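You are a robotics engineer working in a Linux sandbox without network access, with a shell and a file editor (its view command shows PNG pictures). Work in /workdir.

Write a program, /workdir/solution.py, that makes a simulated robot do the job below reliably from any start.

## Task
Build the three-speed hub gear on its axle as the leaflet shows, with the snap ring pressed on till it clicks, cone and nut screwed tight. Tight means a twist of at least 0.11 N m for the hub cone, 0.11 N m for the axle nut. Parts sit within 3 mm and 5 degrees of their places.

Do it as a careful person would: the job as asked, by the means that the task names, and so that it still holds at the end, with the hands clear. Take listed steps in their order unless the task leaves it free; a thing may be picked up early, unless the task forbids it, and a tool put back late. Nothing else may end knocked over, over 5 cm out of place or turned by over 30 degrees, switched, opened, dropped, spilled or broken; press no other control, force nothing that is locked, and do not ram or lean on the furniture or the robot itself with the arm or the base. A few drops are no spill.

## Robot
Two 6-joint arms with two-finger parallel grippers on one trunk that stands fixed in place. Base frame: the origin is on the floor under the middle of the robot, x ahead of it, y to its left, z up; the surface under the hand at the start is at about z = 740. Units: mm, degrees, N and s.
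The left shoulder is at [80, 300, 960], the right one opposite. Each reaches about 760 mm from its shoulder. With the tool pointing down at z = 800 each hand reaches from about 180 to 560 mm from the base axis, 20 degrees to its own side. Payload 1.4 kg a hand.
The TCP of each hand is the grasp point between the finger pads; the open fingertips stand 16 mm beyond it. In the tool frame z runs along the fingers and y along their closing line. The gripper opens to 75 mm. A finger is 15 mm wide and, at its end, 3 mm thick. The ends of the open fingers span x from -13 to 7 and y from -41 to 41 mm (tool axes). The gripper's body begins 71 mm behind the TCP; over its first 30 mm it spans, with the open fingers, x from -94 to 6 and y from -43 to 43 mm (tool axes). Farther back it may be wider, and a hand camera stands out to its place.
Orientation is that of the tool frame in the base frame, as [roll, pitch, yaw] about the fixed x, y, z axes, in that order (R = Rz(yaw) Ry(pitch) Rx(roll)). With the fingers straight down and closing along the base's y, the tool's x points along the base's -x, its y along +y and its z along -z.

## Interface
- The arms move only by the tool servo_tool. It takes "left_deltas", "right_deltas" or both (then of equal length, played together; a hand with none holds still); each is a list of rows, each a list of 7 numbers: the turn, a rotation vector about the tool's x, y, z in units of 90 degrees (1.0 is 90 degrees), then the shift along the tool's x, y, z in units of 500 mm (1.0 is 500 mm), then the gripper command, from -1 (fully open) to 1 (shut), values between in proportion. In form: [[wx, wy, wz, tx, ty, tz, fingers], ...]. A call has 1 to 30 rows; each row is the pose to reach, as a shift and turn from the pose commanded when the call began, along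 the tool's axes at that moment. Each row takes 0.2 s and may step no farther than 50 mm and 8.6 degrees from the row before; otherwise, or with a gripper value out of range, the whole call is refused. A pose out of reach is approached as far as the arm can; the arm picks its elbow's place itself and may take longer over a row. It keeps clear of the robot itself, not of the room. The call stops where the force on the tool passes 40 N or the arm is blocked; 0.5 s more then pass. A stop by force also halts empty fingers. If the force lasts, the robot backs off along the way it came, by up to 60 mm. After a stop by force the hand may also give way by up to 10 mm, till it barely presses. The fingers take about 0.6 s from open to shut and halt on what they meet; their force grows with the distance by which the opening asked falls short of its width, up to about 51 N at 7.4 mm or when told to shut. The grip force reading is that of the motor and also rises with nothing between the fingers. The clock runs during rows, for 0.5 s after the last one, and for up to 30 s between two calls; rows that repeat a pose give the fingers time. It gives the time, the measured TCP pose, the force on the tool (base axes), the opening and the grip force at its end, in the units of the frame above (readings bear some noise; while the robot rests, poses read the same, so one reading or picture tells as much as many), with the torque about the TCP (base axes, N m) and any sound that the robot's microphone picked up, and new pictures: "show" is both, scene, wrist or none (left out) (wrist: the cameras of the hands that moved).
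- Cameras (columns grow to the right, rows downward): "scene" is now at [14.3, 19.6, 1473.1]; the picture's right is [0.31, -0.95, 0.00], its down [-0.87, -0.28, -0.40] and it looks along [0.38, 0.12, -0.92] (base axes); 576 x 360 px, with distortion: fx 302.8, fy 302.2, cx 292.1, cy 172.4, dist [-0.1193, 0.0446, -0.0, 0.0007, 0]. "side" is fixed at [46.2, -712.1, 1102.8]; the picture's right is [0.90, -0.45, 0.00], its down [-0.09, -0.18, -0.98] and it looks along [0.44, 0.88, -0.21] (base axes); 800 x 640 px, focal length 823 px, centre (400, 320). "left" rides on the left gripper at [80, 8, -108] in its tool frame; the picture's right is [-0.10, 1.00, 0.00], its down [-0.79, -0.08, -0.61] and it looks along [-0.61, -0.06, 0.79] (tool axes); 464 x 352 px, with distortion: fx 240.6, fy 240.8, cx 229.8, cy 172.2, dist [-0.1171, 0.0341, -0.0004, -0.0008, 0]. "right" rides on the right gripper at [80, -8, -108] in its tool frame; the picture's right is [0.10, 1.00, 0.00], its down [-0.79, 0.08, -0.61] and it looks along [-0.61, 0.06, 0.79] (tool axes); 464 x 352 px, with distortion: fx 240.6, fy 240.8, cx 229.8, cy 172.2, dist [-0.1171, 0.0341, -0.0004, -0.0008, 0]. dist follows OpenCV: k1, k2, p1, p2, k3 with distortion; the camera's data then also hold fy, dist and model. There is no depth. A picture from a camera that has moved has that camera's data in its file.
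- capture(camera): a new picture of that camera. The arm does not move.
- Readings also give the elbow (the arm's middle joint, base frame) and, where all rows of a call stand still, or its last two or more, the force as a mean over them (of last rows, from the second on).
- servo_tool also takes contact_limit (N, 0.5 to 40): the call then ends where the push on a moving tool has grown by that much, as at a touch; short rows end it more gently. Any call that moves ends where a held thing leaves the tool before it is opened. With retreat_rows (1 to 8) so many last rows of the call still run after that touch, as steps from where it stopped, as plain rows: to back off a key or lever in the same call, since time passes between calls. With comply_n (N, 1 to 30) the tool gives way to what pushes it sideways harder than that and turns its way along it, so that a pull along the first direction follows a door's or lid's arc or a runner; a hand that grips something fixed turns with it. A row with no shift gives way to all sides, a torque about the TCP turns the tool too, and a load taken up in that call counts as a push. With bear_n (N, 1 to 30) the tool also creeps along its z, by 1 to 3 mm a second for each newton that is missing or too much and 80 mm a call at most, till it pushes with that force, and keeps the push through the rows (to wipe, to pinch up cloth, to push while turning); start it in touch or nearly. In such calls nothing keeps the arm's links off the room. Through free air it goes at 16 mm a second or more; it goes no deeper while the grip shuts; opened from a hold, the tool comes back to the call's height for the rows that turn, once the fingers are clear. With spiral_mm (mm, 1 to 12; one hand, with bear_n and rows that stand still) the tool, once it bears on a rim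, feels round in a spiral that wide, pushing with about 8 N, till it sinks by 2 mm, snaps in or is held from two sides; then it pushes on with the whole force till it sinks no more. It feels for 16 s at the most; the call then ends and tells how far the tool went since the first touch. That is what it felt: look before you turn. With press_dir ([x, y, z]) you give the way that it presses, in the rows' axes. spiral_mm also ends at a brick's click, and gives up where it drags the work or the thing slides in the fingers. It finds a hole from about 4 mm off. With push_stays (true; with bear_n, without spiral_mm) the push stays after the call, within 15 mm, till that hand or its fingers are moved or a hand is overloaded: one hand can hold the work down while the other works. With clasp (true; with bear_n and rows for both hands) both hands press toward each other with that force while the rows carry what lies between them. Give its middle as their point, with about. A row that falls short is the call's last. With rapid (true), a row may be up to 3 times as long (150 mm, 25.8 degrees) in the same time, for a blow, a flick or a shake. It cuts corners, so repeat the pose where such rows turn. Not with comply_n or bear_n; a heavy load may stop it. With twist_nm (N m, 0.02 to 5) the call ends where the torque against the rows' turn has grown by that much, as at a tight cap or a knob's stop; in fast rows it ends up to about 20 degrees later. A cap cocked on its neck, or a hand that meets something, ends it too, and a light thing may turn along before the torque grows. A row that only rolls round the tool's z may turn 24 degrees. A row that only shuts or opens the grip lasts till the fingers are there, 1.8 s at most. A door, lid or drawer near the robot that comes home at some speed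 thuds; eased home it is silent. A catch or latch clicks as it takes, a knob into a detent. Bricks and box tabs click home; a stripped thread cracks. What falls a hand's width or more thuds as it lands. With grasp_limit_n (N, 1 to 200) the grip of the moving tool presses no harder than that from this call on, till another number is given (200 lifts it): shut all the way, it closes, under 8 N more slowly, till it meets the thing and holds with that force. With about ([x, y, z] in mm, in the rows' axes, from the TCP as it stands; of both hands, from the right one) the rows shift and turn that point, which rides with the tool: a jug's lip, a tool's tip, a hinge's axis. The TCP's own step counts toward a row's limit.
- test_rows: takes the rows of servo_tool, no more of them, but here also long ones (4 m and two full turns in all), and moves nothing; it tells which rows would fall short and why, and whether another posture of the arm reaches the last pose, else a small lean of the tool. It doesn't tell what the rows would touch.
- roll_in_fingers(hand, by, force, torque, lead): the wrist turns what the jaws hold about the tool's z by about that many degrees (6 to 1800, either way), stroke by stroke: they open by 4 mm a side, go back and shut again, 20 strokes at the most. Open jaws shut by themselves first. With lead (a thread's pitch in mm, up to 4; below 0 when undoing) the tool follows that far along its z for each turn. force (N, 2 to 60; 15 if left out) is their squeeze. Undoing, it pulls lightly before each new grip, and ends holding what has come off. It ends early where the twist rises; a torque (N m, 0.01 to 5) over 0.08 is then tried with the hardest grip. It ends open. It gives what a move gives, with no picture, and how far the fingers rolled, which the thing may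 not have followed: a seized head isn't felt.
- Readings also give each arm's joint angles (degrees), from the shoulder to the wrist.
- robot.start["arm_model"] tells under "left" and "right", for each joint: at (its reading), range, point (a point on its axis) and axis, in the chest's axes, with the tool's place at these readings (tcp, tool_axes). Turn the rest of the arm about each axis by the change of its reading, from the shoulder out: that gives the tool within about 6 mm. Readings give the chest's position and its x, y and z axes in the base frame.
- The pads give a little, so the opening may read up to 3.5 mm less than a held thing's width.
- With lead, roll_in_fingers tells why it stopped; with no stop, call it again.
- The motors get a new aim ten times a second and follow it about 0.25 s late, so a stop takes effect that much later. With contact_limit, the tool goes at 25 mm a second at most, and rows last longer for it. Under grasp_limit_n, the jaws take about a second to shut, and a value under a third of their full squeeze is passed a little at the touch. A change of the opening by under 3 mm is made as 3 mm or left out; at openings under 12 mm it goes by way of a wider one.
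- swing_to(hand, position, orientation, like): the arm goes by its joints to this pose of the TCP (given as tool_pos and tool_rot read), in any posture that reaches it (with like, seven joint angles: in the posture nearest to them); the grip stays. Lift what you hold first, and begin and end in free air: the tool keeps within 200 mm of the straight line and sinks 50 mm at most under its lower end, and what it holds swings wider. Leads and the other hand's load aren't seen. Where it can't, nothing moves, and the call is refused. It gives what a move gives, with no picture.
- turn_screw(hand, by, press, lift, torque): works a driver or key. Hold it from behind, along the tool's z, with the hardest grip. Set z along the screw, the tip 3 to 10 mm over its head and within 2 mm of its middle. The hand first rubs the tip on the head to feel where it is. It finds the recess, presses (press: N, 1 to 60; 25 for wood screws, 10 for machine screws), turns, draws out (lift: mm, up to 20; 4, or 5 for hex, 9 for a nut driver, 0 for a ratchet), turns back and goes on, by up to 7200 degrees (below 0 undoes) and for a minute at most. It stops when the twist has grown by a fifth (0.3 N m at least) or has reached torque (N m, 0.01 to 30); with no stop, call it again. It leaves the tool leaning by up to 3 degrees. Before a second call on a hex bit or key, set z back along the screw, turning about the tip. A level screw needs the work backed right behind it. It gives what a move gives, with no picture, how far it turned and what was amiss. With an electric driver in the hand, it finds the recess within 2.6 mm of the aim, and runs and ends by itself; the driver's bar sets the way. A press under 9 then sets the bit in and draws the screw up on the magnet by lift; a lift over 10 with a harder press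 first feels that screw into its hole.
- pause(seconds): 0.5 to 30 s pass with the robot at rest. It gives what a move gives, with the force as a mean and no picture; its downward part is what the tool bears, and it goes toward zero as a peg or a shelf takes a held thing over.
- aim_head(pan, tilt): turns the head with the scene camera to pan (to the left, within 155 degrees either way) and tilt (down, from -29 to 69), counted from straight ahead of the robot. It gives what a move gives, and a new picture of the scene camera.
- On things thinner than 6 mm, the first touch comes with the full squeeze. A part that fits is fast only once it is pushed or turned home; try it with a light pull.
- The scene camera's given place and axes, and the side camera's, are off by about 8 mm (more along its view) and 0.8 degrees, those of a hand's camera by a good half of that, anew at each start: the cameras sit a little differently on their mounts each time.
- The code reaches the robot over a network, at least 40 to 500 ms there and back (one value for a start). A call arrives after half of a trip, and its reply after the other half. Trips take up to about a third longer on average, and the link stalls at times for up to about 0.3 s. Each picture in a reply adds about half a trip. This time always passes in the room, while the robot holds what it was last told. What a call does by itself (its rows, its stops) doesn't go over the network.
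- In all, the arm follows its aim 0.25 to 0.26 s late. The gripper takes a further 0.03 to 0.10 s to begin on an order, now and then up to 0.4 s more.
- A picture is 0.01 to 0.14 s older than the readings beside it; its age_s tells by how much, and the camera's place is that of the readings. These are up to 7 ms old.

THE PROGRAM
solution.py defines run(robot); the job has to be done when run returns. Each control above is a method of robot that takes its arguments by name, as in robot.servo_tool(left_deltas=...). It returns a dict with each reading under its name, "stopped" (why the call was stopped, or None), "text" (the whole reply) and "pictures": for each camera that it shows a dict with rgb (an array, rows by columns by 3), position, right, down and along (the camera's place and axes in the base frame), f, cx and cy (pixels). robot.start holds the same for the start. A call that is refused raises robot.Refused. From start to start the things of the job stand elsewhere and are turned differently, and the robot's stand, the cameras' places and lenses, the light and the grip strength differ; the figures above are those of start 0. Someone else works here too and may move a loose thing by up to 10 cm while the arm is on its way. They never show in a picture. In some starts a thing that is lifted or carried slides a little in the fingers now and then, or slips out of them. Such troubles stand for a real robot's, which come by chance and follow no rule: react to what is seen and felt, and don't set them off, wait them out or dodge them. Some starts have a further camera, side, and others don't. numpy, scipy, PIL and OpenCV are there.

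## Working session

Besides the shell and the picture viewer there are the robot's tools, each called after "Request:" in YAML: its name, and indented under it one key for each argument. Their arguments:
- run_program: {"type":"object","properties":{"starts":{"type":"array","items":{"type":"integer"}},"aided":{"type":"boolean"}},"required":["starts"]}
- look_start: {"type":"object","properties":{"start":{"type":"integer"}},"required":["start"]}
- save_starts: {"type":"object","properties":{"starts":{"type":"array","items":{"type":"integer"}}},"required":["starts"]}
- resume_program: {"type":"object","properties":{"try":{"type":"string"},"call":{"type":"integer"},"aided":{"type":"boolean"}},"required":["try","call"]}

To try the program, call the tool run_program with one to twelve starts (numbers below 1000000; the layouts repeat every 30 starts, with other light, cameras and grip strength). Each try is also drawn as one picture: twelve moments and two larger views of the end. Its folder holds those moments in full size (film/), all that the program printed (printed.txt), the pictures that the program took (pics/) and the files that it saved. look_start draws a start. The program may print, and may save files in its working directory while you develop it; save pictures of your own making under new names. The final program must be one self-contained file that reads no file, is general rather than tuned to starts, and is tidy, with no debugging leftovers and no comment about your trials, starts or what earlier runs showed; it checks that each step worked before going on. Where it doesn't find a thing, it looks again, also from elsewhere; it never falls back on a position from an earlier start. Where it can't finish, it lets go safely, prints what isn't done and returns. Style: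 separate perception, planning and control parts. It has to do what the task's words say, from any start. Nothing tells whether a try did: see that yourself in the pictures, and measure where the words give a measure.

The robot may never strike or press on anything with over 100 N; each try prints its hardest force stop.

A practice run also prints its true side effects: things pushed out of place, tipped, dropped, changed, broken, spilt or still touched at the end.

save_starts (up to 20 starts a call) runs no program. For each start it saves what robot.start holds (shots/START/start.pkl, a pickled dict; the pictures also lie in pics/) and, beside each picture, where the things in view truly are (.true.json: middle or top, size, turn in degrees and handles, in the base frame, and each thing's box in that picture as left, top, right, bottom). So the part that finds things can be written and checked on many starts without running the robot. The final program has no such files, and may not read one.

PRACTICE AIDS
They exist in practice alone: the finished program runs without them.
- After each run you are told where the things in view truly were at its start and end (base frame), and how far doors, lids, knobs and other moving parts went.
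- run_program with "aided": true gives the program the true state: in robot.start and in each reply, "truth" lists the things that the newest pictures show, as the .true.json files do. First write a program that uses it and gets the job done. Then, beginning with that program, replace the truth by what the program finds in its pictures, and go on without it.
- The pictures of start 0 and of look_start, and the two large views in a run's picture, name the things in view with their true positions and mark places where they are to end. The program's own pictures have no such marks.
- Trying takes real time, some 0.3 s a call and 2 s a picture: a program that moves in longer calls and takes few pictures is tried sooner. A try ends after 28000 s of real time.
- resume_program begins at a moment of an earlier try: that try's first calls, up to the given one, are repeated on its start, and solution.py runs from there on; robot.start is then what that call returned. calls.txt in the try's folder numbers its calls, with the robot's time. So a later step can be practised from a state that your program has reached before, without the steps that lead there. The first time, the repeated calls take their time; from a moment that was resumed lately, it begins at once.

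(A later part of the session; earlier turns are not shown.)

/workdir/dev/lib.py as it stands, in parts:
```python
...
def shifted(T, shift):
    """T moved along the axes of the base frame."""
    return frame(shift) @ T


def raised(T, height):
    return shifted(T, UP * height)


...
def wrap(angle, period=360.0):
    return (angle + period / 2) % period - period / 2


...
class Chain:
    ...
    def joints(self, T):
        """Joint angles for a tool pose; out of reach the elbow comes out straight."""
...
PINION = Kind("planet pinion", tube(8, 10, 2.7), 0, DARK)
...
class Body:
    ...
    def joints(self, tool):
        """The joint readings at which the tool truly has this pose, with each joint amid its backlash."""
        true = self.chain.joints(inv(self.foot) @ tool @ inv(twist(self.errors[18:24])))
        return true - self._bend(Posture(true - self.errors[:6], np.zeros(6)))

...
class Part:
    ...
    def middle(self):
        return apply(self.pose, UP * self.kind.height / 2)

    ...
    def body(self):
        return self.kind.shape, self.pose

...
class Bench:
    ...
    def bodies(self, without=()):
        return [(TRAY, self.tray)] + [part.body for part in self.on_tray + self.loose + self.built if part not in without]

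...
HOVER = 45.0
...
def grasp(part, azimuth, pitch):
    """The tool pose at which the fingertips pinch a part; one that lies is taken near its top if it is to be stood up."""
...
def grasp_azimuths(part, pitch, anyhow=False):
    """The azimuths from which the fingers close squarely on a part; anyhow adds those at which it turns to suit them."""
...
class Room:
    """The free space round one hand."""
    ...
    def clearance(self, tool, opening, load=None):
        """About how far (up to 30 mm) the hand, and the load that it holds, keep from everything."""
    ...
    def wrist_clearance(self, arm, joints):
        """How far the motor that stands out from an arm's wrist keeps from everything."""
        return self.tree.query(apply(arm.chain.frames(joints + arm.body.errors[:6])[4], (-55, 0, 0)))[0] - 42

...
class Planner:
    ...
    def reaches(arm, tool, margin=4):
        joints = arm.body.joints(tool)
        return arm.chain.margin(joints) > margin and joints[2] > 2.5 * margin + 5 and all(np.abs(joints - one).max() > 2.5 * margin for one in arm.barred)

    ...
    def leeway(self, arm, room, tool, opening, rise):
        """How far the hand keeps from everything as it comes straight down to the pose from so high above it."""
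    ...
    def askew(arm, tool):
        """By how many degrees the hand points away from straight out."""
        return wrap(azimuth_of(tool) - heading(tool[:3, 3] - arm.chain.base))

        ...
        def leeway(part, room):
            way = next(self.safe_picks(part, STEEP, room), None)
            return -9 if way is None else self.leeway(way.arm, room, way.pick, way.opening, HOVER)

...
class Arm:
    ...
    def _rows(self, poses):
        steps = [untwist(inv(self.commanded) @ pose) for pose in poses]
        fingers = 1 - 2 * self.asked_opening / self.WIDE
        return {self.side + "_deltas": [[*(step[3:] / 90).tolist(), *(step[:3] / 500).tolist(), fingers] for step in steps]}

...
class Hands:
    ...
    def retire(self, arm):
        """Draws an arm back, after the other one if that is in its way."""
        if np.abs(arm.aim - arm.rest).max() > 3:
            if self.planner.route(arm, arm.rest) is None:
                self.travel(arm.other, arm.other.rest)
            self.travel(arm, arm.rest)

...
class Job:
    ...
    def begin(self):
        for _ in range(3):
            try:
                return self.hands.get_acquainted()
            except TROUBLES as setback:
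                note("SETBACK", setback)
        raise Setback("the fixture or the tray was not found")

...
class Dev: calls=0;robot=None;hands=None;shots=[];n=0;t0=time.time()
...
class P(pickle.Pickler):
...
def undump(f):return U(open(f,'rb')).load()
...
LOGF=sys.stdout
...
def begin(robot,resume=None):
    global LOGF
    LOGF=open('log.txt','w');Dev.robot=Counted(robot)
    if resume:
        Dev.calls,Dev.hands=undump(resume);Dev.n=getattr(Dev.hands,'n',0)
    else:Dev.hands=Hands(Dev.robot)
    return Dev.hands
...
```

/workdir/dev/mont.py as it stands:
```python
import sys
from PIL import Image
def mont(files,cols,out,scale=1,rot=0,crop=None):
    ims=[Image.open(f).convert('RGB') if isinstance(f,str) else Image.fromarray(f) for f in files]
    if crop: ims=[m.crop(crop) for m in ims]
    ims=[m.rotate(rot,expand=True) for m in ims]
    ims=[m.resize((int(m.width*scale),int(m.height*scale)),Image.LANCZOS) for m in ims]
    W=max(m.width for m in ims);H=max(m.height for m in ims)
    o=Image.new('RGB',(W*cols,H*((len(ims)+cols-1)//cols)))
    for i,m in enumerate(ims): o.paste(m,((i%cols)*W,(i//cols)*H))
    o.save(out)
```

View /workdir/runs/068_start207/film.png

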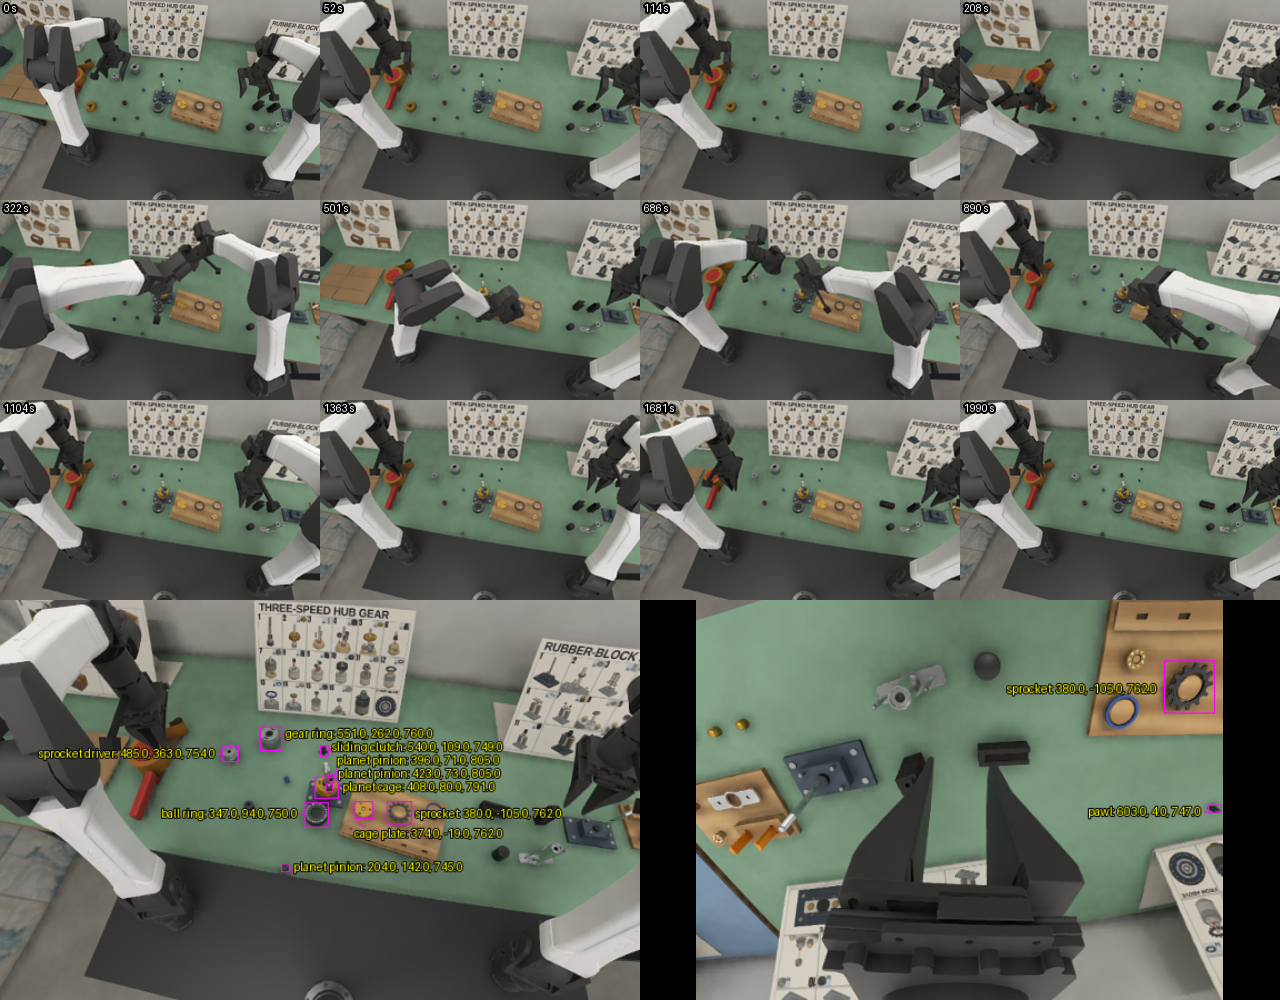

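```bash
cd /workdir; grep -n -E "stock planet pin|detour|SETBACK|way planet pin" runs/06[45]_start147/log.txt | cut -c1-170 | head -20; cat > dev/t35.py <<'E'
from dv import *
for d in ('068_start207/cp_built6','065_start147/cp_survey'):
  _,h=undump(f'../runs/{d}.pkl');Dev.hands=h;P=h.planner;b=h.bench
  part=min([p for p in b.loose if p.kind is PINION],key=lambda p:p.middle[0]);print(part.middle,b.axle)
  room=P.room([part]); ped=P.own_body
  nob=Room([*b.bodies([part])],[b.clutter])
  for arm in h.arms:
   for pitch in (-34,-36,-30,48,50):
    out=[]
    for az in grasp_azimuths(part,pitch,True):
        t=grasp(part,az,pitch)
        if P.reaches(arm,t):
            out.append((round(wrap(az)),round(P.askew(arm,t)),round(P.leeway(arm,room,t,30.8,HOVER)),round(min(ped.clearance(raised(t,z),30) for z in (0,20,45))),round(min(nob.clearance(raised(t,z),30) for z in (0,20,45))),round(room.wrist_clearance(arm,arm.body.joints(t)))))
    out.sort(key=lambda x:-x[2]);print(arm.side,pitch,len(out),out[:4])
E
cd dev; ./py t35.py; cat ../src/60_arm.py
```

```text
runs/064_start147/log.txt:6:   c126 stock planet pinion 0.5 [267.8 177.4 745. ] False 0.0
runs/064_start147/log.txt:9:   c126 stock planet pinion 0.4 [245.5 289.2 745. ] False 0.0
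runs/064_start147/log.txt:10:   c126 stock planet pinion 0.4 [194.5 138.  745. ] False 0.0
runs/064_start147/log.txt:109:   c369 way planet pinion right 36.0 5.6 0.4
runs/064_start147/log.txt:127:   c422 way planet pinion right 36.0 11.6 -3.6
runs/064_start147/log.txt:129:   c422 SETBACK the left arm has no clear way
runs/064_start147/log.txt:132:   c422 way planet pinion right 36.0 11.6 -3.6
runs/064_start147/log.txt:134:   c422 SETBACK the left arm has no clear way
runs/064_start147/log.txt:137:   c422 way planet pinion right 36.0 11.6 -3.6
runs/064_start147/log.txt:139:   c422 SETBACK the left arm has no clear way
runs/064_start147/log.txt:141:   c422 SETBACK the left arm has no clear way
runs/064_start147/log.txt:144:   c422 way planet pinion right 36.0 11.6 -3.6
runs/064_start147/log.txt:146:   c422 SETBACK the left arm has no clear way
runs/064_start147/log.txt:149:   c422 way planet pinion right 36.0 11.6 -3.6
runs/064_start147/log.txt:151:   c422 SETBACK the left arm has no clear way
runs/064_start147/log.txt:153:   c422 SETBACK the left arm has no clear way
runs/064_start147/log.txt:156:   c422 way planet pinion right 36.0 11.6 -3.6
runs/064_start147/log.txt:158:   c422 SETBACK the left arm has no clear way
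runs/065_start147/log.txt:6:   c126 stock planet pinion 0.5 [268.2 177.4 745. ] False 0.0
runs/065_start147/log.txt:9:   c126 stock planet pinion 0.4 [245.8 289.3 745. ] False 0.0
[193.28 137.89 745.  ] [396.31  68.01 740.  ]
left -34 24 [(12, 61, -3, -3, 5, 26), (24, 73, -4, -4, 9, 54), (0, 49, -6, 2, -6, 1), (60, 109, -6, -6, 9, 61)]
left -36 24 [(12, 61, 2, 2, 5, 24), (36, 85, -2, -2, 5, 55), (0, 49, -3, 5, -8, -3), (24, 73, -3, -3, 5, 52)]
left -30 24 [(-12, 38, -4, -11, 3, -4), (-96, -44, -8, -32, 17, -8), (0, 50, -9, -9, -2, 9), (72, 122, -9, -9, 17, 77)]
left 48 6 [(-120, -72, -11, -14, 5, 88), (-108, -60, -16, -16, 5, 69), (-96, -47, -19, -19, 5, 47), (0, 53, -30, -40, 5, -30)]
left 50 6 [(-120, -72, -8, -11, -1, 90), (-108, -60, -14, -16, -1, 71), (-96, -47, -19, -19, -1, 48), (24, 77, -23, -40, -1, -23)]
right -34 8 [(-24, -96, -3, -3, -1, 33), (-12, -84, -3, -3, -2, 52), (-36, -108, -7, -7, -5, 26), (-48, -120, -8, -8, -3, 37)]
right -36 8 [(-24, -96, -4, -3, -4, 29), (-12, -84, -5, 2, -5, 49), (-48, -120, -7, -7, -4, 33), (-36, -108, -8, -2, -8, 22)]
right -30 9 [(-12, -84, -11, -11, 3, 59), (-48, -121, -12, -12, 0, 47), (-36, -109, -12, -12, 0, 37), (-24, -96, -12, -12, 5, 42)]
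right 48 16 [(12, -62, -8, -39, 5, -8), (132, 60, -10, -8, -10, 80), (120, 48, -11, -13, -8, 66), (144, 72, -14, -4, -14, 70)]
right 50 15 [(12, -62, -11, -40, -1, -11), (120, 48, -12, -10, -12, 68), (108, 36, -13, -15, -1, 48), (132, 60, -14, -5, -14, 74)]
[194.8 137.6 745. ] [397.22  68.03 740.  ]
left -34 23 [(12, 61, -2, -2, 4, 32), (24, 73, -2, -2, 8, 59), (-24, 26, -3, -3, -1, 1), (-60, -9, -5, -5, 9, 20)]
left -36 24 [(12, 61, 4, 4, 4, 33), (36, 85, -1, -1, 5, 55), (24, 73, -2, -2, 5, 51), (60, 109, -4, -4, 5, 53)]
left -30 24 [(-12, 38, -4, -10, 3, -4), (0, 49, -8, -8, -2, 8), (-96, -45, -8, -30, 17, -8), (-72, -21, -8, -8, 17, 41)]
left 48 6 [(-120, -72, -11, -12, -5, 88), (-108, -60, -14, -14, -5, 70), (-96, -48, -17, -17, -5, 48), (0, 52, -29, -39, 5, -29)]
left 50 6 [(-120, -72, -9, -10, -9, 91), (-108, -60, -13, -14, -10, 72), (-96, -48, -17, -17, -6, 48), (24, 77, -23, -40, -1, -23)]
right -34 8 [(-12, -84, -2, -1, -2, 51), (-24, -96, -3, -3, -1, 32), (-36, -108, -6, -6, -5, 26), (-48, -120, -7, -7, -3, 37)]
right -36 8 [(-24, -96, -4, -2, -4, 28), (-48, -120, -5, -5, -4, 33), (-12, -84, -5, 4, -5, 48), (-36, -108, -8, -1, -8, 21)]
right -30 9 [(-12, -84, -10, -10, 3, 58), (-36, -108, -11, -11, 0, 37), (-48, -120, -12, -12, 0, 47), (-24, -96, -12, -12, 4, 42)]
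right 48 16 [(12, -62, -9, -39, 5, -9), (120, 48, -10, -12, -9, 68), (132, 60, -10, -7, -10, 78), (108, 36, -14, -14, 2, 50)]
right 50 15 [(24, -50, -3, -40, -1, -3), (12, -62, -12, -39, -1, -12), (108, 36, -12, -14, -1, 50), (120, 48, -12, -9, -12, 70)]
# ---------------------------------------------------------------------------
# Control: one arm
# ---------------------------------------------------------------------------

class Setback(Exception):
    """A step did not go as planned; it may be tried again."""


def camera_pose(picture):
    axes = np.array([picture["right"], picture["down"], picture["along"]], float).T
    return frame(picture["position"], Rotation.from_matrix(axes).as_matrix())


class Arm:
    """Moves one hand to true poses, making up for the friction and the softness of its joints."""

    LOST_MOTION = np.array([0.03, 0.26, 0.02, 0.58, 0.45, 0.5]) + BACKLASH
    STIFFNESS = np.radians([250, 250, 300, 10, 10, 10])
    WIDE = 75.0

    def __init__(self, robot, side):
        self.robot, self.side = robot, side
        self.sign = 1 if side == "left" else -1
        self.chain = Chain(robot.start["arm_model"][side], np.array(robot.start["chest position"]))
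        self.reply = robot.start
        self.commanded = self.reading
        self.body = Body(self.chain, inv(self.reading) @ camera_pose(robot.start["pictures"][side]))
        self.aim, self.lead, self.trim = self.chain.joints(self.reading), np.zeros(6), np.zeros(6)
        self.play, self.barred = np.zeros(6), []
        self.asked_opening, self.heard = self.WIDE, ""
        self.other = self.load = self.hold = None
        self.rest = self.outlook(-20, 300, 975, 0)

    @property
    def reading(self):
        R = Rotation.from_euler("xyz", self.reply[self.side + "_tool_rot"], degrees=True).as_matrix()
        return frame(self.reply[self.side + "_tool_pos"], R)

    @property
    def posture(self):
        return Posture(self.chain.joints(self.reading), self.play)

    @property
    def tool(self):
        return self.body.tool(self.posture)

    @property
    def opening(self):
        return self.reply[self.side + "_opening"]

    @property
    def gripping(self):
        return self.asked_opening == 0 and self.opening > 1.5

    @property
    def fell_short(self):
        return any(key.startswith(self.side + " hand") for key in self.reply)

    @property
    def clicked(self):
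        return "snap" in self.heard or "click" in self.heard

    @property
    def stance(self):
        return Stance(self.body, self.posture, self.opening)

    def outlook(self, inward, reach, height, pitch, twisted=0):
        """Joint readings for a pose given by its bearing toward the other arm and its distance from the shoulder."""
        position = np.r_[self.chain.base[:2] + direction(-self.sign * inward)[:2] * reach, height]
        return self.chain.joints(leaning(position, -self.sign * (inward + twisted), pitch))

    def _take(self, reply):
        before = self.posture.joints
        self.reply = self.other.reply = reply
        self.heard += str(reply.get("heard", ""))
        self.play = np.clip(self.play + (self.posture.joints - before) / BACKLASH, -1, 1)
        return reply

    def look(self, still=False):
        if not still:
            self._take(self.robot.pause(seconds=0.5))
        picture = self.robot.capture(camera=self.side)["pictures"][self.side]
        return HandView(picture, self.stance, self.other.stance)

    def reset(self, joints):
        """Swings to the joint readings through free air, which also makes the commanded pose known."""
        goal = self.chain.tool(joints)
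        angles = Rotation.from_matrix(goal[:3, :3]).as_euler("xyz", degrees=True)
        try:
            self._take(self.robot.swing_to(hand=self.side, position=goal[:3, 3].tolist(), orientation=angles.tolist()))
        except self.robot.Refused:
            return
        self.commanded, self.aim, self.lead = goal, joints, np.zeros(6)
        self._check()

    def _check(self):
        """Raises a setback if the last move did not run to its end."""
        if self.reply["stopped"] or self.fell_short:
            self.commanded = self.reading
            self.aim, self.lead, self.trim = self.chain.joints(self.reading), np.zeros(6), np.zeros(6)
            raise Setback(f"the {self.side} arm stopped: {self.reply['stopped'] or 'out of reach'}")

    def _rows(self, poses):
        steps = [untwist(inv(self.commanded) @ pose) for pose in poses]
        fingers = 1 - 2 * self.asked_opening / self.WIDE
        return {self.side + "_deltas": [[*(step[3:] / 90).tolist(), *(step[:3] / 500).tolist(), fingers] for step in steps]}

    def _send(self, commands, **options):
        """Plays joint commands as rows."""
        poses = [self.commanded]
        for goal in map(self.chain.tool, commands):
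            step = untwist(inv(poses[-1]) @ goal)
            n, start = math.ceil(max(norm(step[:3]) / 45, norm(step[3:]) / 8, 1)), poses[-1]
            poses += [between(start, goal, (k + 1) / n) for k in range(n)]
        for first in range(1, len(poses), 30):
            chunk = poses[first:first + 30]
            try:
                self._take(self.robot.servo_tool(**self._rows(chunk), show="none", **options))
            except self.robot.Refused as refusal:
                raise Setback(f"a move of the {self.side} arm was refused: {refusal}") from refusal
            self.commanded = chunk[-1]
            self._check()

    def rehearse(self, *stops):
        """Whether the robot would let the arm swing through the joint readings, as far as its own body goes."""
        path = [a + (b - a) * k / 3 for a, b in zip((self.aim, *stops), stops) for k in (1, 2, 3)]
        try:
            return "robot's body" not in self.robot.test_rows(**self._rows(map(self.chain.tool, path)))["text"]
        except self.robot.Refused:
            return True

    def follow(self, path, push=0.0, **options):
        """Runs through joint readings, one a row, and pushes down with so many newtons; it turns back where the way is barred."""
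        commands, run, start = [], np.zeros(6), self.aim
        for joints, force in zip(path, np.broadcast_to(push, len(path))):
            step = joints + self.trim - self.aim
            self.lead = np.clip(self.lead + 8 * step, -self.LOST_MOTION, self.LOST_MOTION)
            self.aim, run = joints + self.trim, np.where(step * run < 0, step, run + step)
            commands.append(self.aim + self.lead + self.chain.torques(joints, -force * UP) / self.STIFFNESS)
        try:
            self._send(commands, **options)
        except Setback:
            if self.fell_short or "blocked" in str(self.reply["stopped"]):
                self.barred.append(self.aim)
                self._send([*commands[:np.argmin(np.abs(commands - self.aim).max(1))][::-1], start])
                self.aim = start
            raise
        self.play = np.where(np.abs(run) > 0.8, np.sign(run), self.play)

    def swing(self, *stops):
        """Moves by the joints through the stops, easing in and out."""
        stops = np.array([self.aim - self.trim, *stops])
        self.trim = self.trim * (self.load is not None) * (0, 0, 0, 1, 0, 0)
        way = np.r_[0, np.cumsum(np.abs(np.diff(stops, axis=0)).max(1) + 1e-6)]
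        parts = eased(math.ceil(way[-1] / 5) + 2) * way[-1]
        self.follow(np.array([np.interp(parts, way, joint) for joint in stops.T]).T)

    @property
    def goal(self):
        """The true pose that the tool was last sent to."""
        return self.body.tool_at(self.aim - self.trim)

    def trace(self, poses, push=0.0, **options):
        """Runs through true tool poses, one a row."""
        path = [self.body.joints(pose) for pose in poses]
        if path[-1][2] < 6 or self.chain.margin(path[-1]) < 0:
            raise Setback(f"the {self.side} arm does not reach")
        self.follow(path, push, **options)

    def glide(self, goal, speed=60.0, **options):
        """Moves the tool along a straight line, at so many millimetres a second."""
        start = self.goal
        step = untwist(inv(start) @ goal)
        n = math.ceil(max(norm(step[:3]) / (0.2 * speed), norm(step[3:]) / 4)) + 1
        self.trace([between(start, goal, part) for part in eased(n)], **options)

    def learn(self, share=0.7):
        """Takes a share of what the joints fall short of their aim in free air into the trim."""
        change = share * (self.aim - self.trim - self.body.joints(self.tool))
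        self.trim = np.clip(self.trim + change, -4, 4)

    def settle(self, goal, within=1.0, tries=2, speed=60.0):
        """Glides to a pose in free air and trims the joints till the readings agree."""
        self.glide(goal, speed)
        for _ in range(tries):
            if norm(apply(self.tool, FINGERTIP[0]) - apply(goal, FINGERTIP[0])) < within:
                break
            self.learn()
            self.trace([goal] * 2)

    def grip(self, opening, **options):
        self.asked_opening = float(np.clip(opening, 0, self.WIDE))
        self._send([self.chain.joints(self.commanded)] * 3, **options)


def eased(n):
    parts = np.arange(1, n + 1) / n
    return parts - 0.7 * np.sin(2 * np.pi * parts) / (2 * np.pi)
```

```bash
cd /workdir; cat dev/devkit.py; cat dev/x1.py; cat build.py; cat src/10_geometry.py | sed -n 1,122p | grep -A6 -E "def (leaning|pitch_of|azimuth_of|turned|tilt_of|yaw_of)"; sed -n 490,494p runs/068_start207/calls.txt | cut -c1-150
```

```text
import pickle,sys,os,time,copyreg,traceback
np.set_printoptions(precision=2,suppress=True,linewidth=200)
NAMED={k:v for k,v in globals().items() if isinstance(v,(Kind,Shape))}
NAMED.update({k+'.shape':v.shape for k,v in list(NAMED.items()) if isinstance(v,Kind)})
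NAME_OF={id(v):k for k,v in NAMED.items()}
class Dev: calls=0;robot=None;hands=None;shots=[];n=0;t0=time.time()
class Counted:
    def __init__(s,r):s.r=r;s.start=r.start;s.Refused=r.Refused
    def __getattr__(s,k):
        def f(**kw):
            try:o=getattr(s.r,k)(**kw)
            except s.Refused as e:print('  REFUSED',k,e,file=LOGF);raise
            Dev.calls+=1
            for key in o:
                if key.startswith(('left hand','right hand')) or key=='stopped' and o[key]:print('  SHORT',Dev.calls,key,o[key],file=LOGF)
            for line in o.get('text','').splitlines():
                if line.strip() and not line.startswith(('left_','right_','clock','chest','head pan','left joints','right joints','stops so far','hardest press','stopped in')) and k!='capture' and line!='every row is in reach':print('  TEXT',Dev.calls,line[:200],file=LOGF)
            return o
        return f
class P(pickle.Pickler):
    def persistent_id(s,o):
        if isinstance(o,Counted):return 'robot'
        if isinstance(o,type) and globals().get(o.__name__) is o:return 'class '+o.__name__
        return NAME_OF.get(id(o))
    def reducer_override(s,o):
        if isinstance(o,View):return(object.__new__,(type(o),),{k:v for k,v in o.__dict__.items() if k not in('image','slopes','contrast','clear')})
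        if isinstance(o,Shape):return(object.__new__,(type(o),),{k:v for k,v in o.__dict__.items() if k not in('cloud','hulls')})
        return NotImplemented
class U(pickle.Unpickler):
    def persistent_load(s,k):return Dev.robot if k=='robot' else globals()[k[6:]] if k.startswith('class ') else NAMED[k]
def dump(o,f):
    with open(f,'wb') as h:P(h,4).dump(o)
def undump(f):return U(open(f,'rb')).load()
def checkpoint(name,extra=None):
    Dev.hands.extra=extra;Dev.hands.n=Dev.n
    dump((Dev.calls,Dev.hands),f'cp_{name}.pkl');print('checkpoint',name,'call',Dev.calls,'t',round(time.time()-Dev.t0),file=LOGF,flush=True)
LOGF=sys.stdout
def note(tag,*a):
    if a and isinstance(a[0],Exception) and not isinstance(a[0],Setback):traceback.print_exception(a[0],file=LOGF,limit=-3)
    if a and isinstance(a[0],Part):
        part,views,score=a[:3];pose=a[3] if len(a)>3 and a[3] is not None else part.pose;b=Dev.hands.bench;Dev.n+=1
        dump((tag,part.kind,pose,views,[x for x in b.bodies([part])]),f'n{Dev.n:03d}.pkl')
        rel=untwist(pose)-np.r_[b.axle,0,0,0]
        print(f'[{Dev.n} c{Dev.calls}]',tag,part.kind.name,round(score,2),rel[:3].round(1),'tilt',(pose[:2,2]*57.3).round(1),'yaw',round(yaw_of(pose),1),*a[4:],file=LOGF,flush=True)
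    else:print(f'   c{Dev.calls}',tag,*[round(x,1) if isinstance(x,float) else x.round(1) if isinstance(x,np.ndarray) else x for x in a],file=LOGF,flush=True)
def _follow(s,path,*a,_f=Arm.follow,**k):
    _f(s,path,*a,**k)
    with open('moves.txt','a') as f:print(Dev.calls,s.sign,int(s.load is not None),len(path),*np.r_[s.aim,s.trim,s.lead,s.posture.joints,s.play].round(3),file=f)
Arm.follow=_follow
def _measure(s,*a,_f=Gauge.measure):
    if Dev.robot:dump((s,a),f'g{Dev.n+1:03d}.pkl')
    return _f(s,*a)
Gauge.measure=_measure
Arm.heard=""
def begin(robot,resume=None):
    global LOGF
    LOGF=open('log.txt','w');Dev.robot=Counted(robot)
    if resume:
        Dev.calls,Dev.hands=undump(resume);Dev.n=getattr(Dev.hands,'n',0)
    else:Dev.hands=Hands(Dev.robot)
    return Dev.hands
def _old(s,d):
    s.__dict__.update(d)
    if len(s.errors)==24:s.errors=np.r_[s.errors,np.zeros(6)]
Body.__setstate__=_old
Arm.barred=[];Planner.tried=[];Planner.own_body=Room([(PEDESTAL,np.eye(4))])
Bench.falls={}
import resource
_run=run
def _init(s,r,_f=Hands.__init__):
    _f(s,r);Dev.hands=s
Hands.__init__=_init
def run(robot):
    global LOGF
    LOGF=open('log.txt','w');Dev.robot=Counted(robot)
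    try:_run(Dev.robot)
    except Exception:traceback.print_exc(file=LOGF,limit=-4)
    note('DONE' if all(Job(Dev.hands).done(s) for s in LEAFLET) else 'FAILED')
    note('rss',resource.getrusage(0).ru_maxrss//1024,'cpu',time.process_time())
#!/usr/bin/env python3
import sys,glob
s=''.join(open(f).read() for f in sorted(glob.glob('/workdir/src/*.py'))).rstrip()+'\n'
kit='\n\n'+open('/workdir/dev/devkit.py').read()
open('/workdir/dev/lib.py','w').write(s+kit)
if sys.argv[1:]:s+=kit
for f in sys.argv[1:]: s+='\n\n'+open('/workdir/dev/'+f).read()
compile(s,'solution.py','exec')
open('/workdir/solution.py','w').write(s)
def turned(T, vector, about):
    """T turned by a rotation vector about a point of the base frame."""
    return frame(about, rot(vector)) @ frame(-np.asarray(about, float)) @ T


def between(A, B, part):
    """The pose that lies the given part of the way from A to B."""
--
def leaning(position, azimuth, pitch):
    """Tool pose with a level closing line, the fingers leaning out by pitch toward azimuth."""
    return frame(position, rot(UP * azimuth) @ rot((0, -pitch, 0)) @ np.diag([-1.0, 1.0, -1.0]))


def heading(vector):
    return np.degrees(np.arctan2(vector[1], vector[0]))
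--
def yaw_of(T):
    return np.degrees(np.arctan2(T[1, 0] - T[0, 1], T[0, 0] + T[1, 1]))


def tilt_of(T):
    return np.degrees(np.arccos(np.clip(T[2, 2], -1, 1)))


def azimuth_of(tool):
    return heading(tool[:3, 1]) - 90


def pitch_of(tool):
    return np.degrees(np.arctan2(tool[:3, 2] @ direction(azimuth_of(tool)), -tool[2, 2]))


def wrap(angle, period=360.0):
    return (angle + period / 2) % period - period / 2

490 706.0 s capture
491 706.1 s capture
492 708.2 s servo_tool
493 710.8 s swing_to
494 715.0 s servo_tool
```

```bash
cd /workdir; cat > dev/x4.py <<'E'
def run(robot):
    h=begin(robot,'/workdir/runs/068_start207/cp_built6.pkl');P=h.planner;b=h.bench
    for a in h.arms:h.retire(a)
    part=min([p for p in b.loose if p.kind is PINION],key=lambda p:p.middle[0])
    ped=P.own_body
    for arm in h.arms:
        for pitch,azs in ((-36,(-24,-12,0,12,24)),(-34,(0,12)),(-30,(0,)),(0,(-90,0,90)),(45,(168,-168,180))):
            for az in azs:
                out=[]
                for dx in (0,5,10,20,30,45):
                    t=shifted(grasp(part,az,pitch),(dx,0,0))
                    if not P.reaches(arm,t):out.append('-');continue
                    far=arm.body.joints(shifted(t,(0,0,0)))
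                    stops=[arm.body.joints(raised(t,z)) for z in (45,0)]
                    path=[stops[0]+(stops[1]-stops[0])*k/3 for k in range(4)]
                    try:txt=arm.robot.r.test_rows(**arm._rows(map(arm.chain.tool,path)))['text']
                    except arm.robot.Refused as e:txt='REF '+str(e)
                    ok="robot's body" not in txt
                    out.append((dx,round(min(ped.clearance(raised(t,z),30) for z in (0,20,45))),round(ped.wrist_clearance(arm,stops[1])),'ok' if txt.strip().startswith('every') else txt[:130].replace('\n','|') if dx==0 else 'X'))
                    if ok:break
                print(arm.side,pitch,az,out,file=LOGF,flush=True)
E
./build.py x4.py
```

```text
(no output)
```

Request:
resume_program:
  try: "068_start207"
  call: 492

```text
start 207: the program ran to its end; ended at 720 s after 25 calls; force stops 0; side effects: none; picture: runs/069_start207/film.png
truly, at the start (base frame, mm): planet cage middle [292.0, 432.0, 749.0], turned -11.0 degrees; pinion pin middle [319.0, 5.0, 764.0], turned -99.0 degrees; planet pinion middle [251.0, 295.0, 745.0], turned -128.0 degrees; pinion pin middle [313.0, -34.0, 764.0], turned -99.0 degrees; planet pinion middle [204.0, 142.0, 745.0], turned 57.0 degrees; pinion pin middle [307.0, -74.0, 764.0], turned -99.0 degrees; planet pinion middle [276.0, 185.0, 745.0], turned -122.0 degrees; cage plate middle [374.0, -19.0, 762.0], turned -59.0 degrees; sliding clutch middle [540.0, 109.0, 749.0], turned 98.0 degrees; gear ring middle [551.0, 262.0, 760.0], turned -106.0 degrees; clutch spring middle [431.0, 188.0, 749.0], turned -179.0 degrees; pawl middle [603.0, 4.0, 747.0], turned -99.0 degrees; pawl middle [522.0, 9.0, 747.0], turned 49.0 degrees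; ball ring middle [347.0, 94.0, 750.0], turned 42.0 degrees; sprocket driver middle [485.0, 363.0, 754.0], turned 119.0 degrees; sprocket middle [380.0, -105.0, 762.0], turned -89.0 degrees
truly, at the end (base frame, mm): planet cage middle [408.0, 80.0, 791.0], turned -115.0 degrees; pinion pin middle [407.0, 96.0, 804.0], turned -131.0 degrees; planet pinion middle [423.0, 73.0, 805.0], turned -71.0 degrees; pinion pin middle [423.0, 73.0, 804.0], turned 133.0 degrees; planet pinion middle [204.0, 142.0, 745.0], turned 57.0 degrees; pinion pin middle [396.0, 71.0, 804.0], turned 12.0 degrees; planet pinion middle [396.0, 71.0, 805.0], turned -172.0 degrees; cage plate middle [374.0, -19.0, 762.0], turned -59.0 degrees; sliding clutch middle [540.0, 109.0, 749.0], turned 98.0 degrees; gear ring middle [551.0, 262.0, 760.0], turned -106.0 degrees; clutch spring middle [431.0, 188.0, 749.0], turned -179.0 degrees; pawl middle [603.0, 4.0, 747.0], turned -99.0 degrees; pawl middle [522.0, 9.0, 747.0], turned 49.0 degrees; ball ring middle [347.0, 94.0, 750.0], turned 42.0 degrees; sprocket driver middle [485.0, 363.0, 754.0], turned 119.0 degrees; sprocket middle [380.0, -105.0, 762.0], turned -89.0 degrees
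```

```bash
cd /workdir; cut -c1-330 runs/069_start207/log.txt
```

```text
left -36 -24 [(0, -3, 147, 'ok')]
left -36 -12 [(0, 2, 159, 'ok')]
left -36 0 [(0, 5, 165, 'ok')]
left -36 12 [(0, 2, 164, 'ok')]
left -36 24 [(0, -3, 158, 'ok')]
left -34 0 [(0, 2, 161, 'ok')]
left -34 12 [(0, -3, 160, 'ok')]
left -30 0 [(0, -9, 153, 'ok')]
left 0 -90 [(0, -21, 21, "left hand would fall short: row 3, 4 (row 3: the arm would meet the robot's body; short by 15.0 mm and 0.0 degrees; no clear postu"), (5, -16, 26, 'ok')]
left 0 0 [(0, -15, 74, 'ok')]
left 0 90 ['-', '-', '-', '-', '-', '-']
left 45 168 ['-', '-', '-', '-', '-', '-']
left 45 -168 ['-', '-', '-', '-', '-', '-']
left 45 180 ['-', '-', '-', '-', '-', '-']
right -36 -24 [(0, -3, 145, 'ok')]
right -36 -12 [(0, 2, 152, 'ok')]
right -36 0 ['-', '-', '-', '-', '-', '-']
right -36 12 ['-', '-', '-', '-', '-', '-']
right -36 24 ['-', '-', '-', '-', '-', '-']
right -34 0 ['-', '-', '-', '-', '-', '-']
right -34 12 ['-', '-', '-', '-', '-', '-']
right -30 0 [(0, -9, 139, 'ok')]
right 0 -90 ['-', '-', '-', '-', '-', '-']
right 0 0 [(0, -15, 59, 'ok')]
right 0 90 [(0, -21, 16, "right hand would fall short: row 1, 2, 3, 4 (row 1: the arm would meet the robot's body; short by 36.0 mm and 7.0 degrees; no clea"), (5, -16, 20, 'X'), (10, -11, 24, 'X'), (20, -1, 33, 'X'), (30, 9, 43, 'ok')]
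right 45 168 [(0, -1, 102, 'right hand would fall short: row 1, 2, 3, 4 (row 1: joint 4, 6 at its end (1 is at the shoulder); short by 340.0 mm and 96.0 degre')]
right 45 -168 ['-', '-', '-', '-', '-', '-']
right 45 180 ['-', '-', '-', '-', '-', '-']
```

```bash
cd /workdir; sed -n 280,329p runs/068_start200/log.txt | cut -c1-190; sed -n 238,262p runs/068_start188/log.txt | cut -c1-190; free -g | head -2; nproc
```

```text
   c835 way pawl right 47.0 61.6 -4.9
   c835 turn right -59.0 12.2 82.2 1
   c843 gripped 55.7 56
   c844 turned [ 2.  -0.1  1.1 -0.2  0.4 -0. ] -114.4
[83 c856] locate pawl 0.79 [ 79.6 -75.5  -0.3] tilt [-0.1 -0. ] yaw -78.2 0.02
   c856 way pawl right 44.0 50.8 -3.2
[84 c866] locate pawl 0.72 [ 80.1 -76.8   0.5] tilt [-0.2  0. ] yaw -78.9 0.03
   c866 closing in [ 1.7  2.  44.1]
[85 c870] locate pawl 0.52 [ 80.  -76.3  -0.2] tilt [-0.3  0. ] yaw -78.3 0.03
   c870 closing in [-0.   0.  16.1]
[86 c873] locate pawl 0.56 [ 78.1 -75.3  -0.6] tilt [-0.4  0.1] yaw -77.5 0.03
   c873 closing in [-0.7 -1.3 -0.5]
   c874 gripped 3.8 5 5
[87 c886] gauge pawl 0.55 [-17.2   5.4 158. ] tilt [-6.6  2.7] yaw -114.5 | [0.73 0.75 0.8  0.55] 0.89 [ 8.4 -0.1 22.1] [  -0.9    0.3   47.  -114.4]
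   c886 hold [ 8.4 -0.1 22.1] [ 9.5  0.  22.5]
checkpoint over12_886 call 886 t 1173
[88 c892] gauge pawl 0.54 [-18.9   5.7  90.3] tilt [-6.8  3. ] yaw -114.4 | [0.64 0.78 0.69 0.54] 0.68 [ 7.9 -0.1 22.3] [  -0.7    0.2   46.9 -110.9]
   c893 lined [-1.9  0.8 -1.3]
   c894 lined [-1.1  1.1 -0.6]
   c895 lined [-1.3  0.5 -0.5]
   c896 lined [ 0.8 -0.4  0.2]
   c897 ENTER pawl 87.4 [ 0.2 -0.5 -3.1] [0.7, 0.1, 2.3]
[89 c900] gauge pawl 0.44 [-16.8   7.7  86.8] tilt [-7.3  2. ] yaw -110.9 | [0.64 0.8  0.68 0.44] 0.64 [ 5.7 -0.1 20.7] [  -0.9   -0.    47.  -111.9]
[90 c904] gauge pawl 0.48 [-17.9   4.4  93.1] tilt [-6.5  3.6] yaw -112.2 | [0.65 0.8  0.67 0.48] 0.6 [ 6.1 -0.1 20.7] [  -0.7    0.1   47.  -112.8]
   c905 lined [-1.  -1.1 -1. ]
   c906 lined [-0.4 -1.  -0.5]
   c907 lined [-0.2 -0.5 -1. ]
   c909 ENTER pawl 87.4 [ 0.9  1.  -2.3] [3.6, 3.8, 0.7]
[91 c912] gauge pawl 0.33 [-16.7   7.9  84.9] tilt [-7.   2.4] yaw -112.8 | [0.64 0.77 0.65 0.33] 0.69 [ 6.2 -0.1 21.2] [  -0.7    0.1   47.  -112.8]
   c912 SETBACK the parts at the axle do not look as they should
checkpoint setback912 call 912 t 1247
checkpoint recovered914 call 914 t 1258
[92 c924] gauge pawl 0.53 [-16.2   5.  155.6] tilt [-6.7  2.2] yaw -113.0 | [0.75 0.77 0.78 0.53] 0.89 [ 8.3 -0.1 22.1] [  -1.     0.3   47.1 -113.6]
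   c924 hold [ 8.3 -0.1 22.1] [ 9.4  0.  22.6]
checkpoint over12_924 call 924 t 1271
[93 c930] gauge pawl 0.56 [-17.5   6.   87.5] tilt [-6.7  3.1] yaw -113.7 | [0.68 0.8  0.68 0.56] 0.58 [ 9.7  0.  24.9] [  -1.1    0.2   47.  -110.3]
   c931 lined [ 0.3 -0.4 -1.7]
   c932 lined [ 0.3 -0.6 -0.2]
   c934 ENTER pawl 87.4 [ 0.1 -0.7 -2.2] [4.5, 4.5, -2.0]
[94 c937] gauge pawl 0.49 [-17.3   5.9  86.7] tilt [-7.1  2.5] yaw -110.3 | [0.65 0.82 0.69 0.49] 0.56 [ 8.5 -0.  23.2] [  -1.     0.1   47.  -111. ]
[95 c941] gauge pawl 0.59 [-18.8   3.5  93. ] tilt [-6.9  2.9] yaw -110.8 | [0.68 0.79 0.67 0.59] 0.74 [ 7.9 -0.1 22.7] [  -1.1   -0.    47.  -112.2]
   c942 lined [-0.6 -1.  -0.5]
   c943 lined [-0.2  0.9  0.2]
   c944 lined [ 0.1  1.  -1.8]
   c945 lined [-0.2  0.3 -0.2]
   c947 ENTER pawl 87.4 [-0.5  0.2 -2.5] [0.2, -0.1, -2.6]
[96 c950] gauge pawl 0.49 [-17.3   5.6  84.8] tilt [-7.   2.4] yaw -112.2 | [0.64 0.77 0.67 0.49] 0.63 [ 8.5 -0.1 22. ] [  -1.     0.    47.1 -109.3]
   c951 SEAT pawl [ 1.2 -0.7 -0.1] [-1.6, -1.5, 0.3]
[97 c957] gauge pawl 0.69 [-17.8   6.1  81.4] tilt [0.9 0.5] yaw -110.1 | [0.7  0.8  0.68 0.69] 0.71  [  -1.1   -0.1   47.  -110.3]
checkpoint built12 call 958 t 1354
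[68 c696] gauge sliding clutch 0.65 [ 0.1  0.2 74.1] tilt [-0.5 -0.1] yaw 105.4 | [0.7  0.68 0.65] 0.89 
checkpoint built9 call 697 t 853
   c697 way gear ring right 32.0 -71.3 -2.8
[69 c709] locate gear ring 0.66 [-186.6   29.5    0.3] tilt [-0.   0.1] yaw -9.3 0.0
   c709 closing in [ 0.6  2.9 45.8]
[70 c713] locate gear ring 0.7 [-186.5   29.6    0.3] tilt [0.  0.1] yaw -26.4 0.0
   c713 closing in [-0.7  0.9 15.1]
[71 c716] locate gear ring 0.68 [-186.6   29.5    0.4] tilt [0.1 0.1] yaw -26.5 0.0
   c716 closing in [-0.3  0.8 -0.2]
   c717 gripped 55.7 56 56
[72 c728] gauge gear ring 0.66 [ -5.7  -0.7 154.5] tilt [ 1.7 -0.8] yaw 39.7 | [0.76 0.7  0.67 0.66] 0.9 [16.4 -0.1 37.6] [  0.3  -0.4  41.4 -78.6]
   c728 hold [16.4 -0.1 37.6] [16.6  0.  38.1]
checkpoint over10_728 call 728 t 887
[73 c732] gauge gear ring 0.67 [-6.8  0.2 78.5] tilt [ 0.7 -0.1] yaw 41.0 | [0.67 0.7  0.   0.67] 0.74 [16.3 -0.2 37.8] [  0.2  -0.3  41.4 -78.7]
   c733 lined [-6.7 -0.8 -4.6]
   c733 SETBACK the right hand is held up
checkpoint setback733 call 733 t 898
checkpoint recovered735 call 735 t 901
[74 c745] gauge gear ring 0.64 [ -4.6  -0.4 153.9] tilt [ 1.4 -0.4] yaw 39.3 | [0.76 0.68 0.65 0.64] 0.88 [16.1 -0.1 38. ] [  0.3  -0.3  41.4 -78.2]
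   c745 hold [16.1 -0.1 38. ] [16.6  0.  38.1]
checkpoint over10_745 call 745 t 910
[75 c749] gauge gear ring 0.67 [-6.1  0.3 79.3] tilt [1.1 0.1] yaw 40.4 | [0.67 0.68 0.   0.67] 0.76 [16.2 -0.2 37.8] [  0.3  -0.3  41.3 -78. ]
   c750 lined [-6.3  0.6 -4. ]
   c751 lined [-3.8  0.1 -2.5]
   c752 lined [-1.  -0.3 -0.1]
               total        used        free      shared  buff/cache   available
Mem:               3           0           3           0           0           3
2
```

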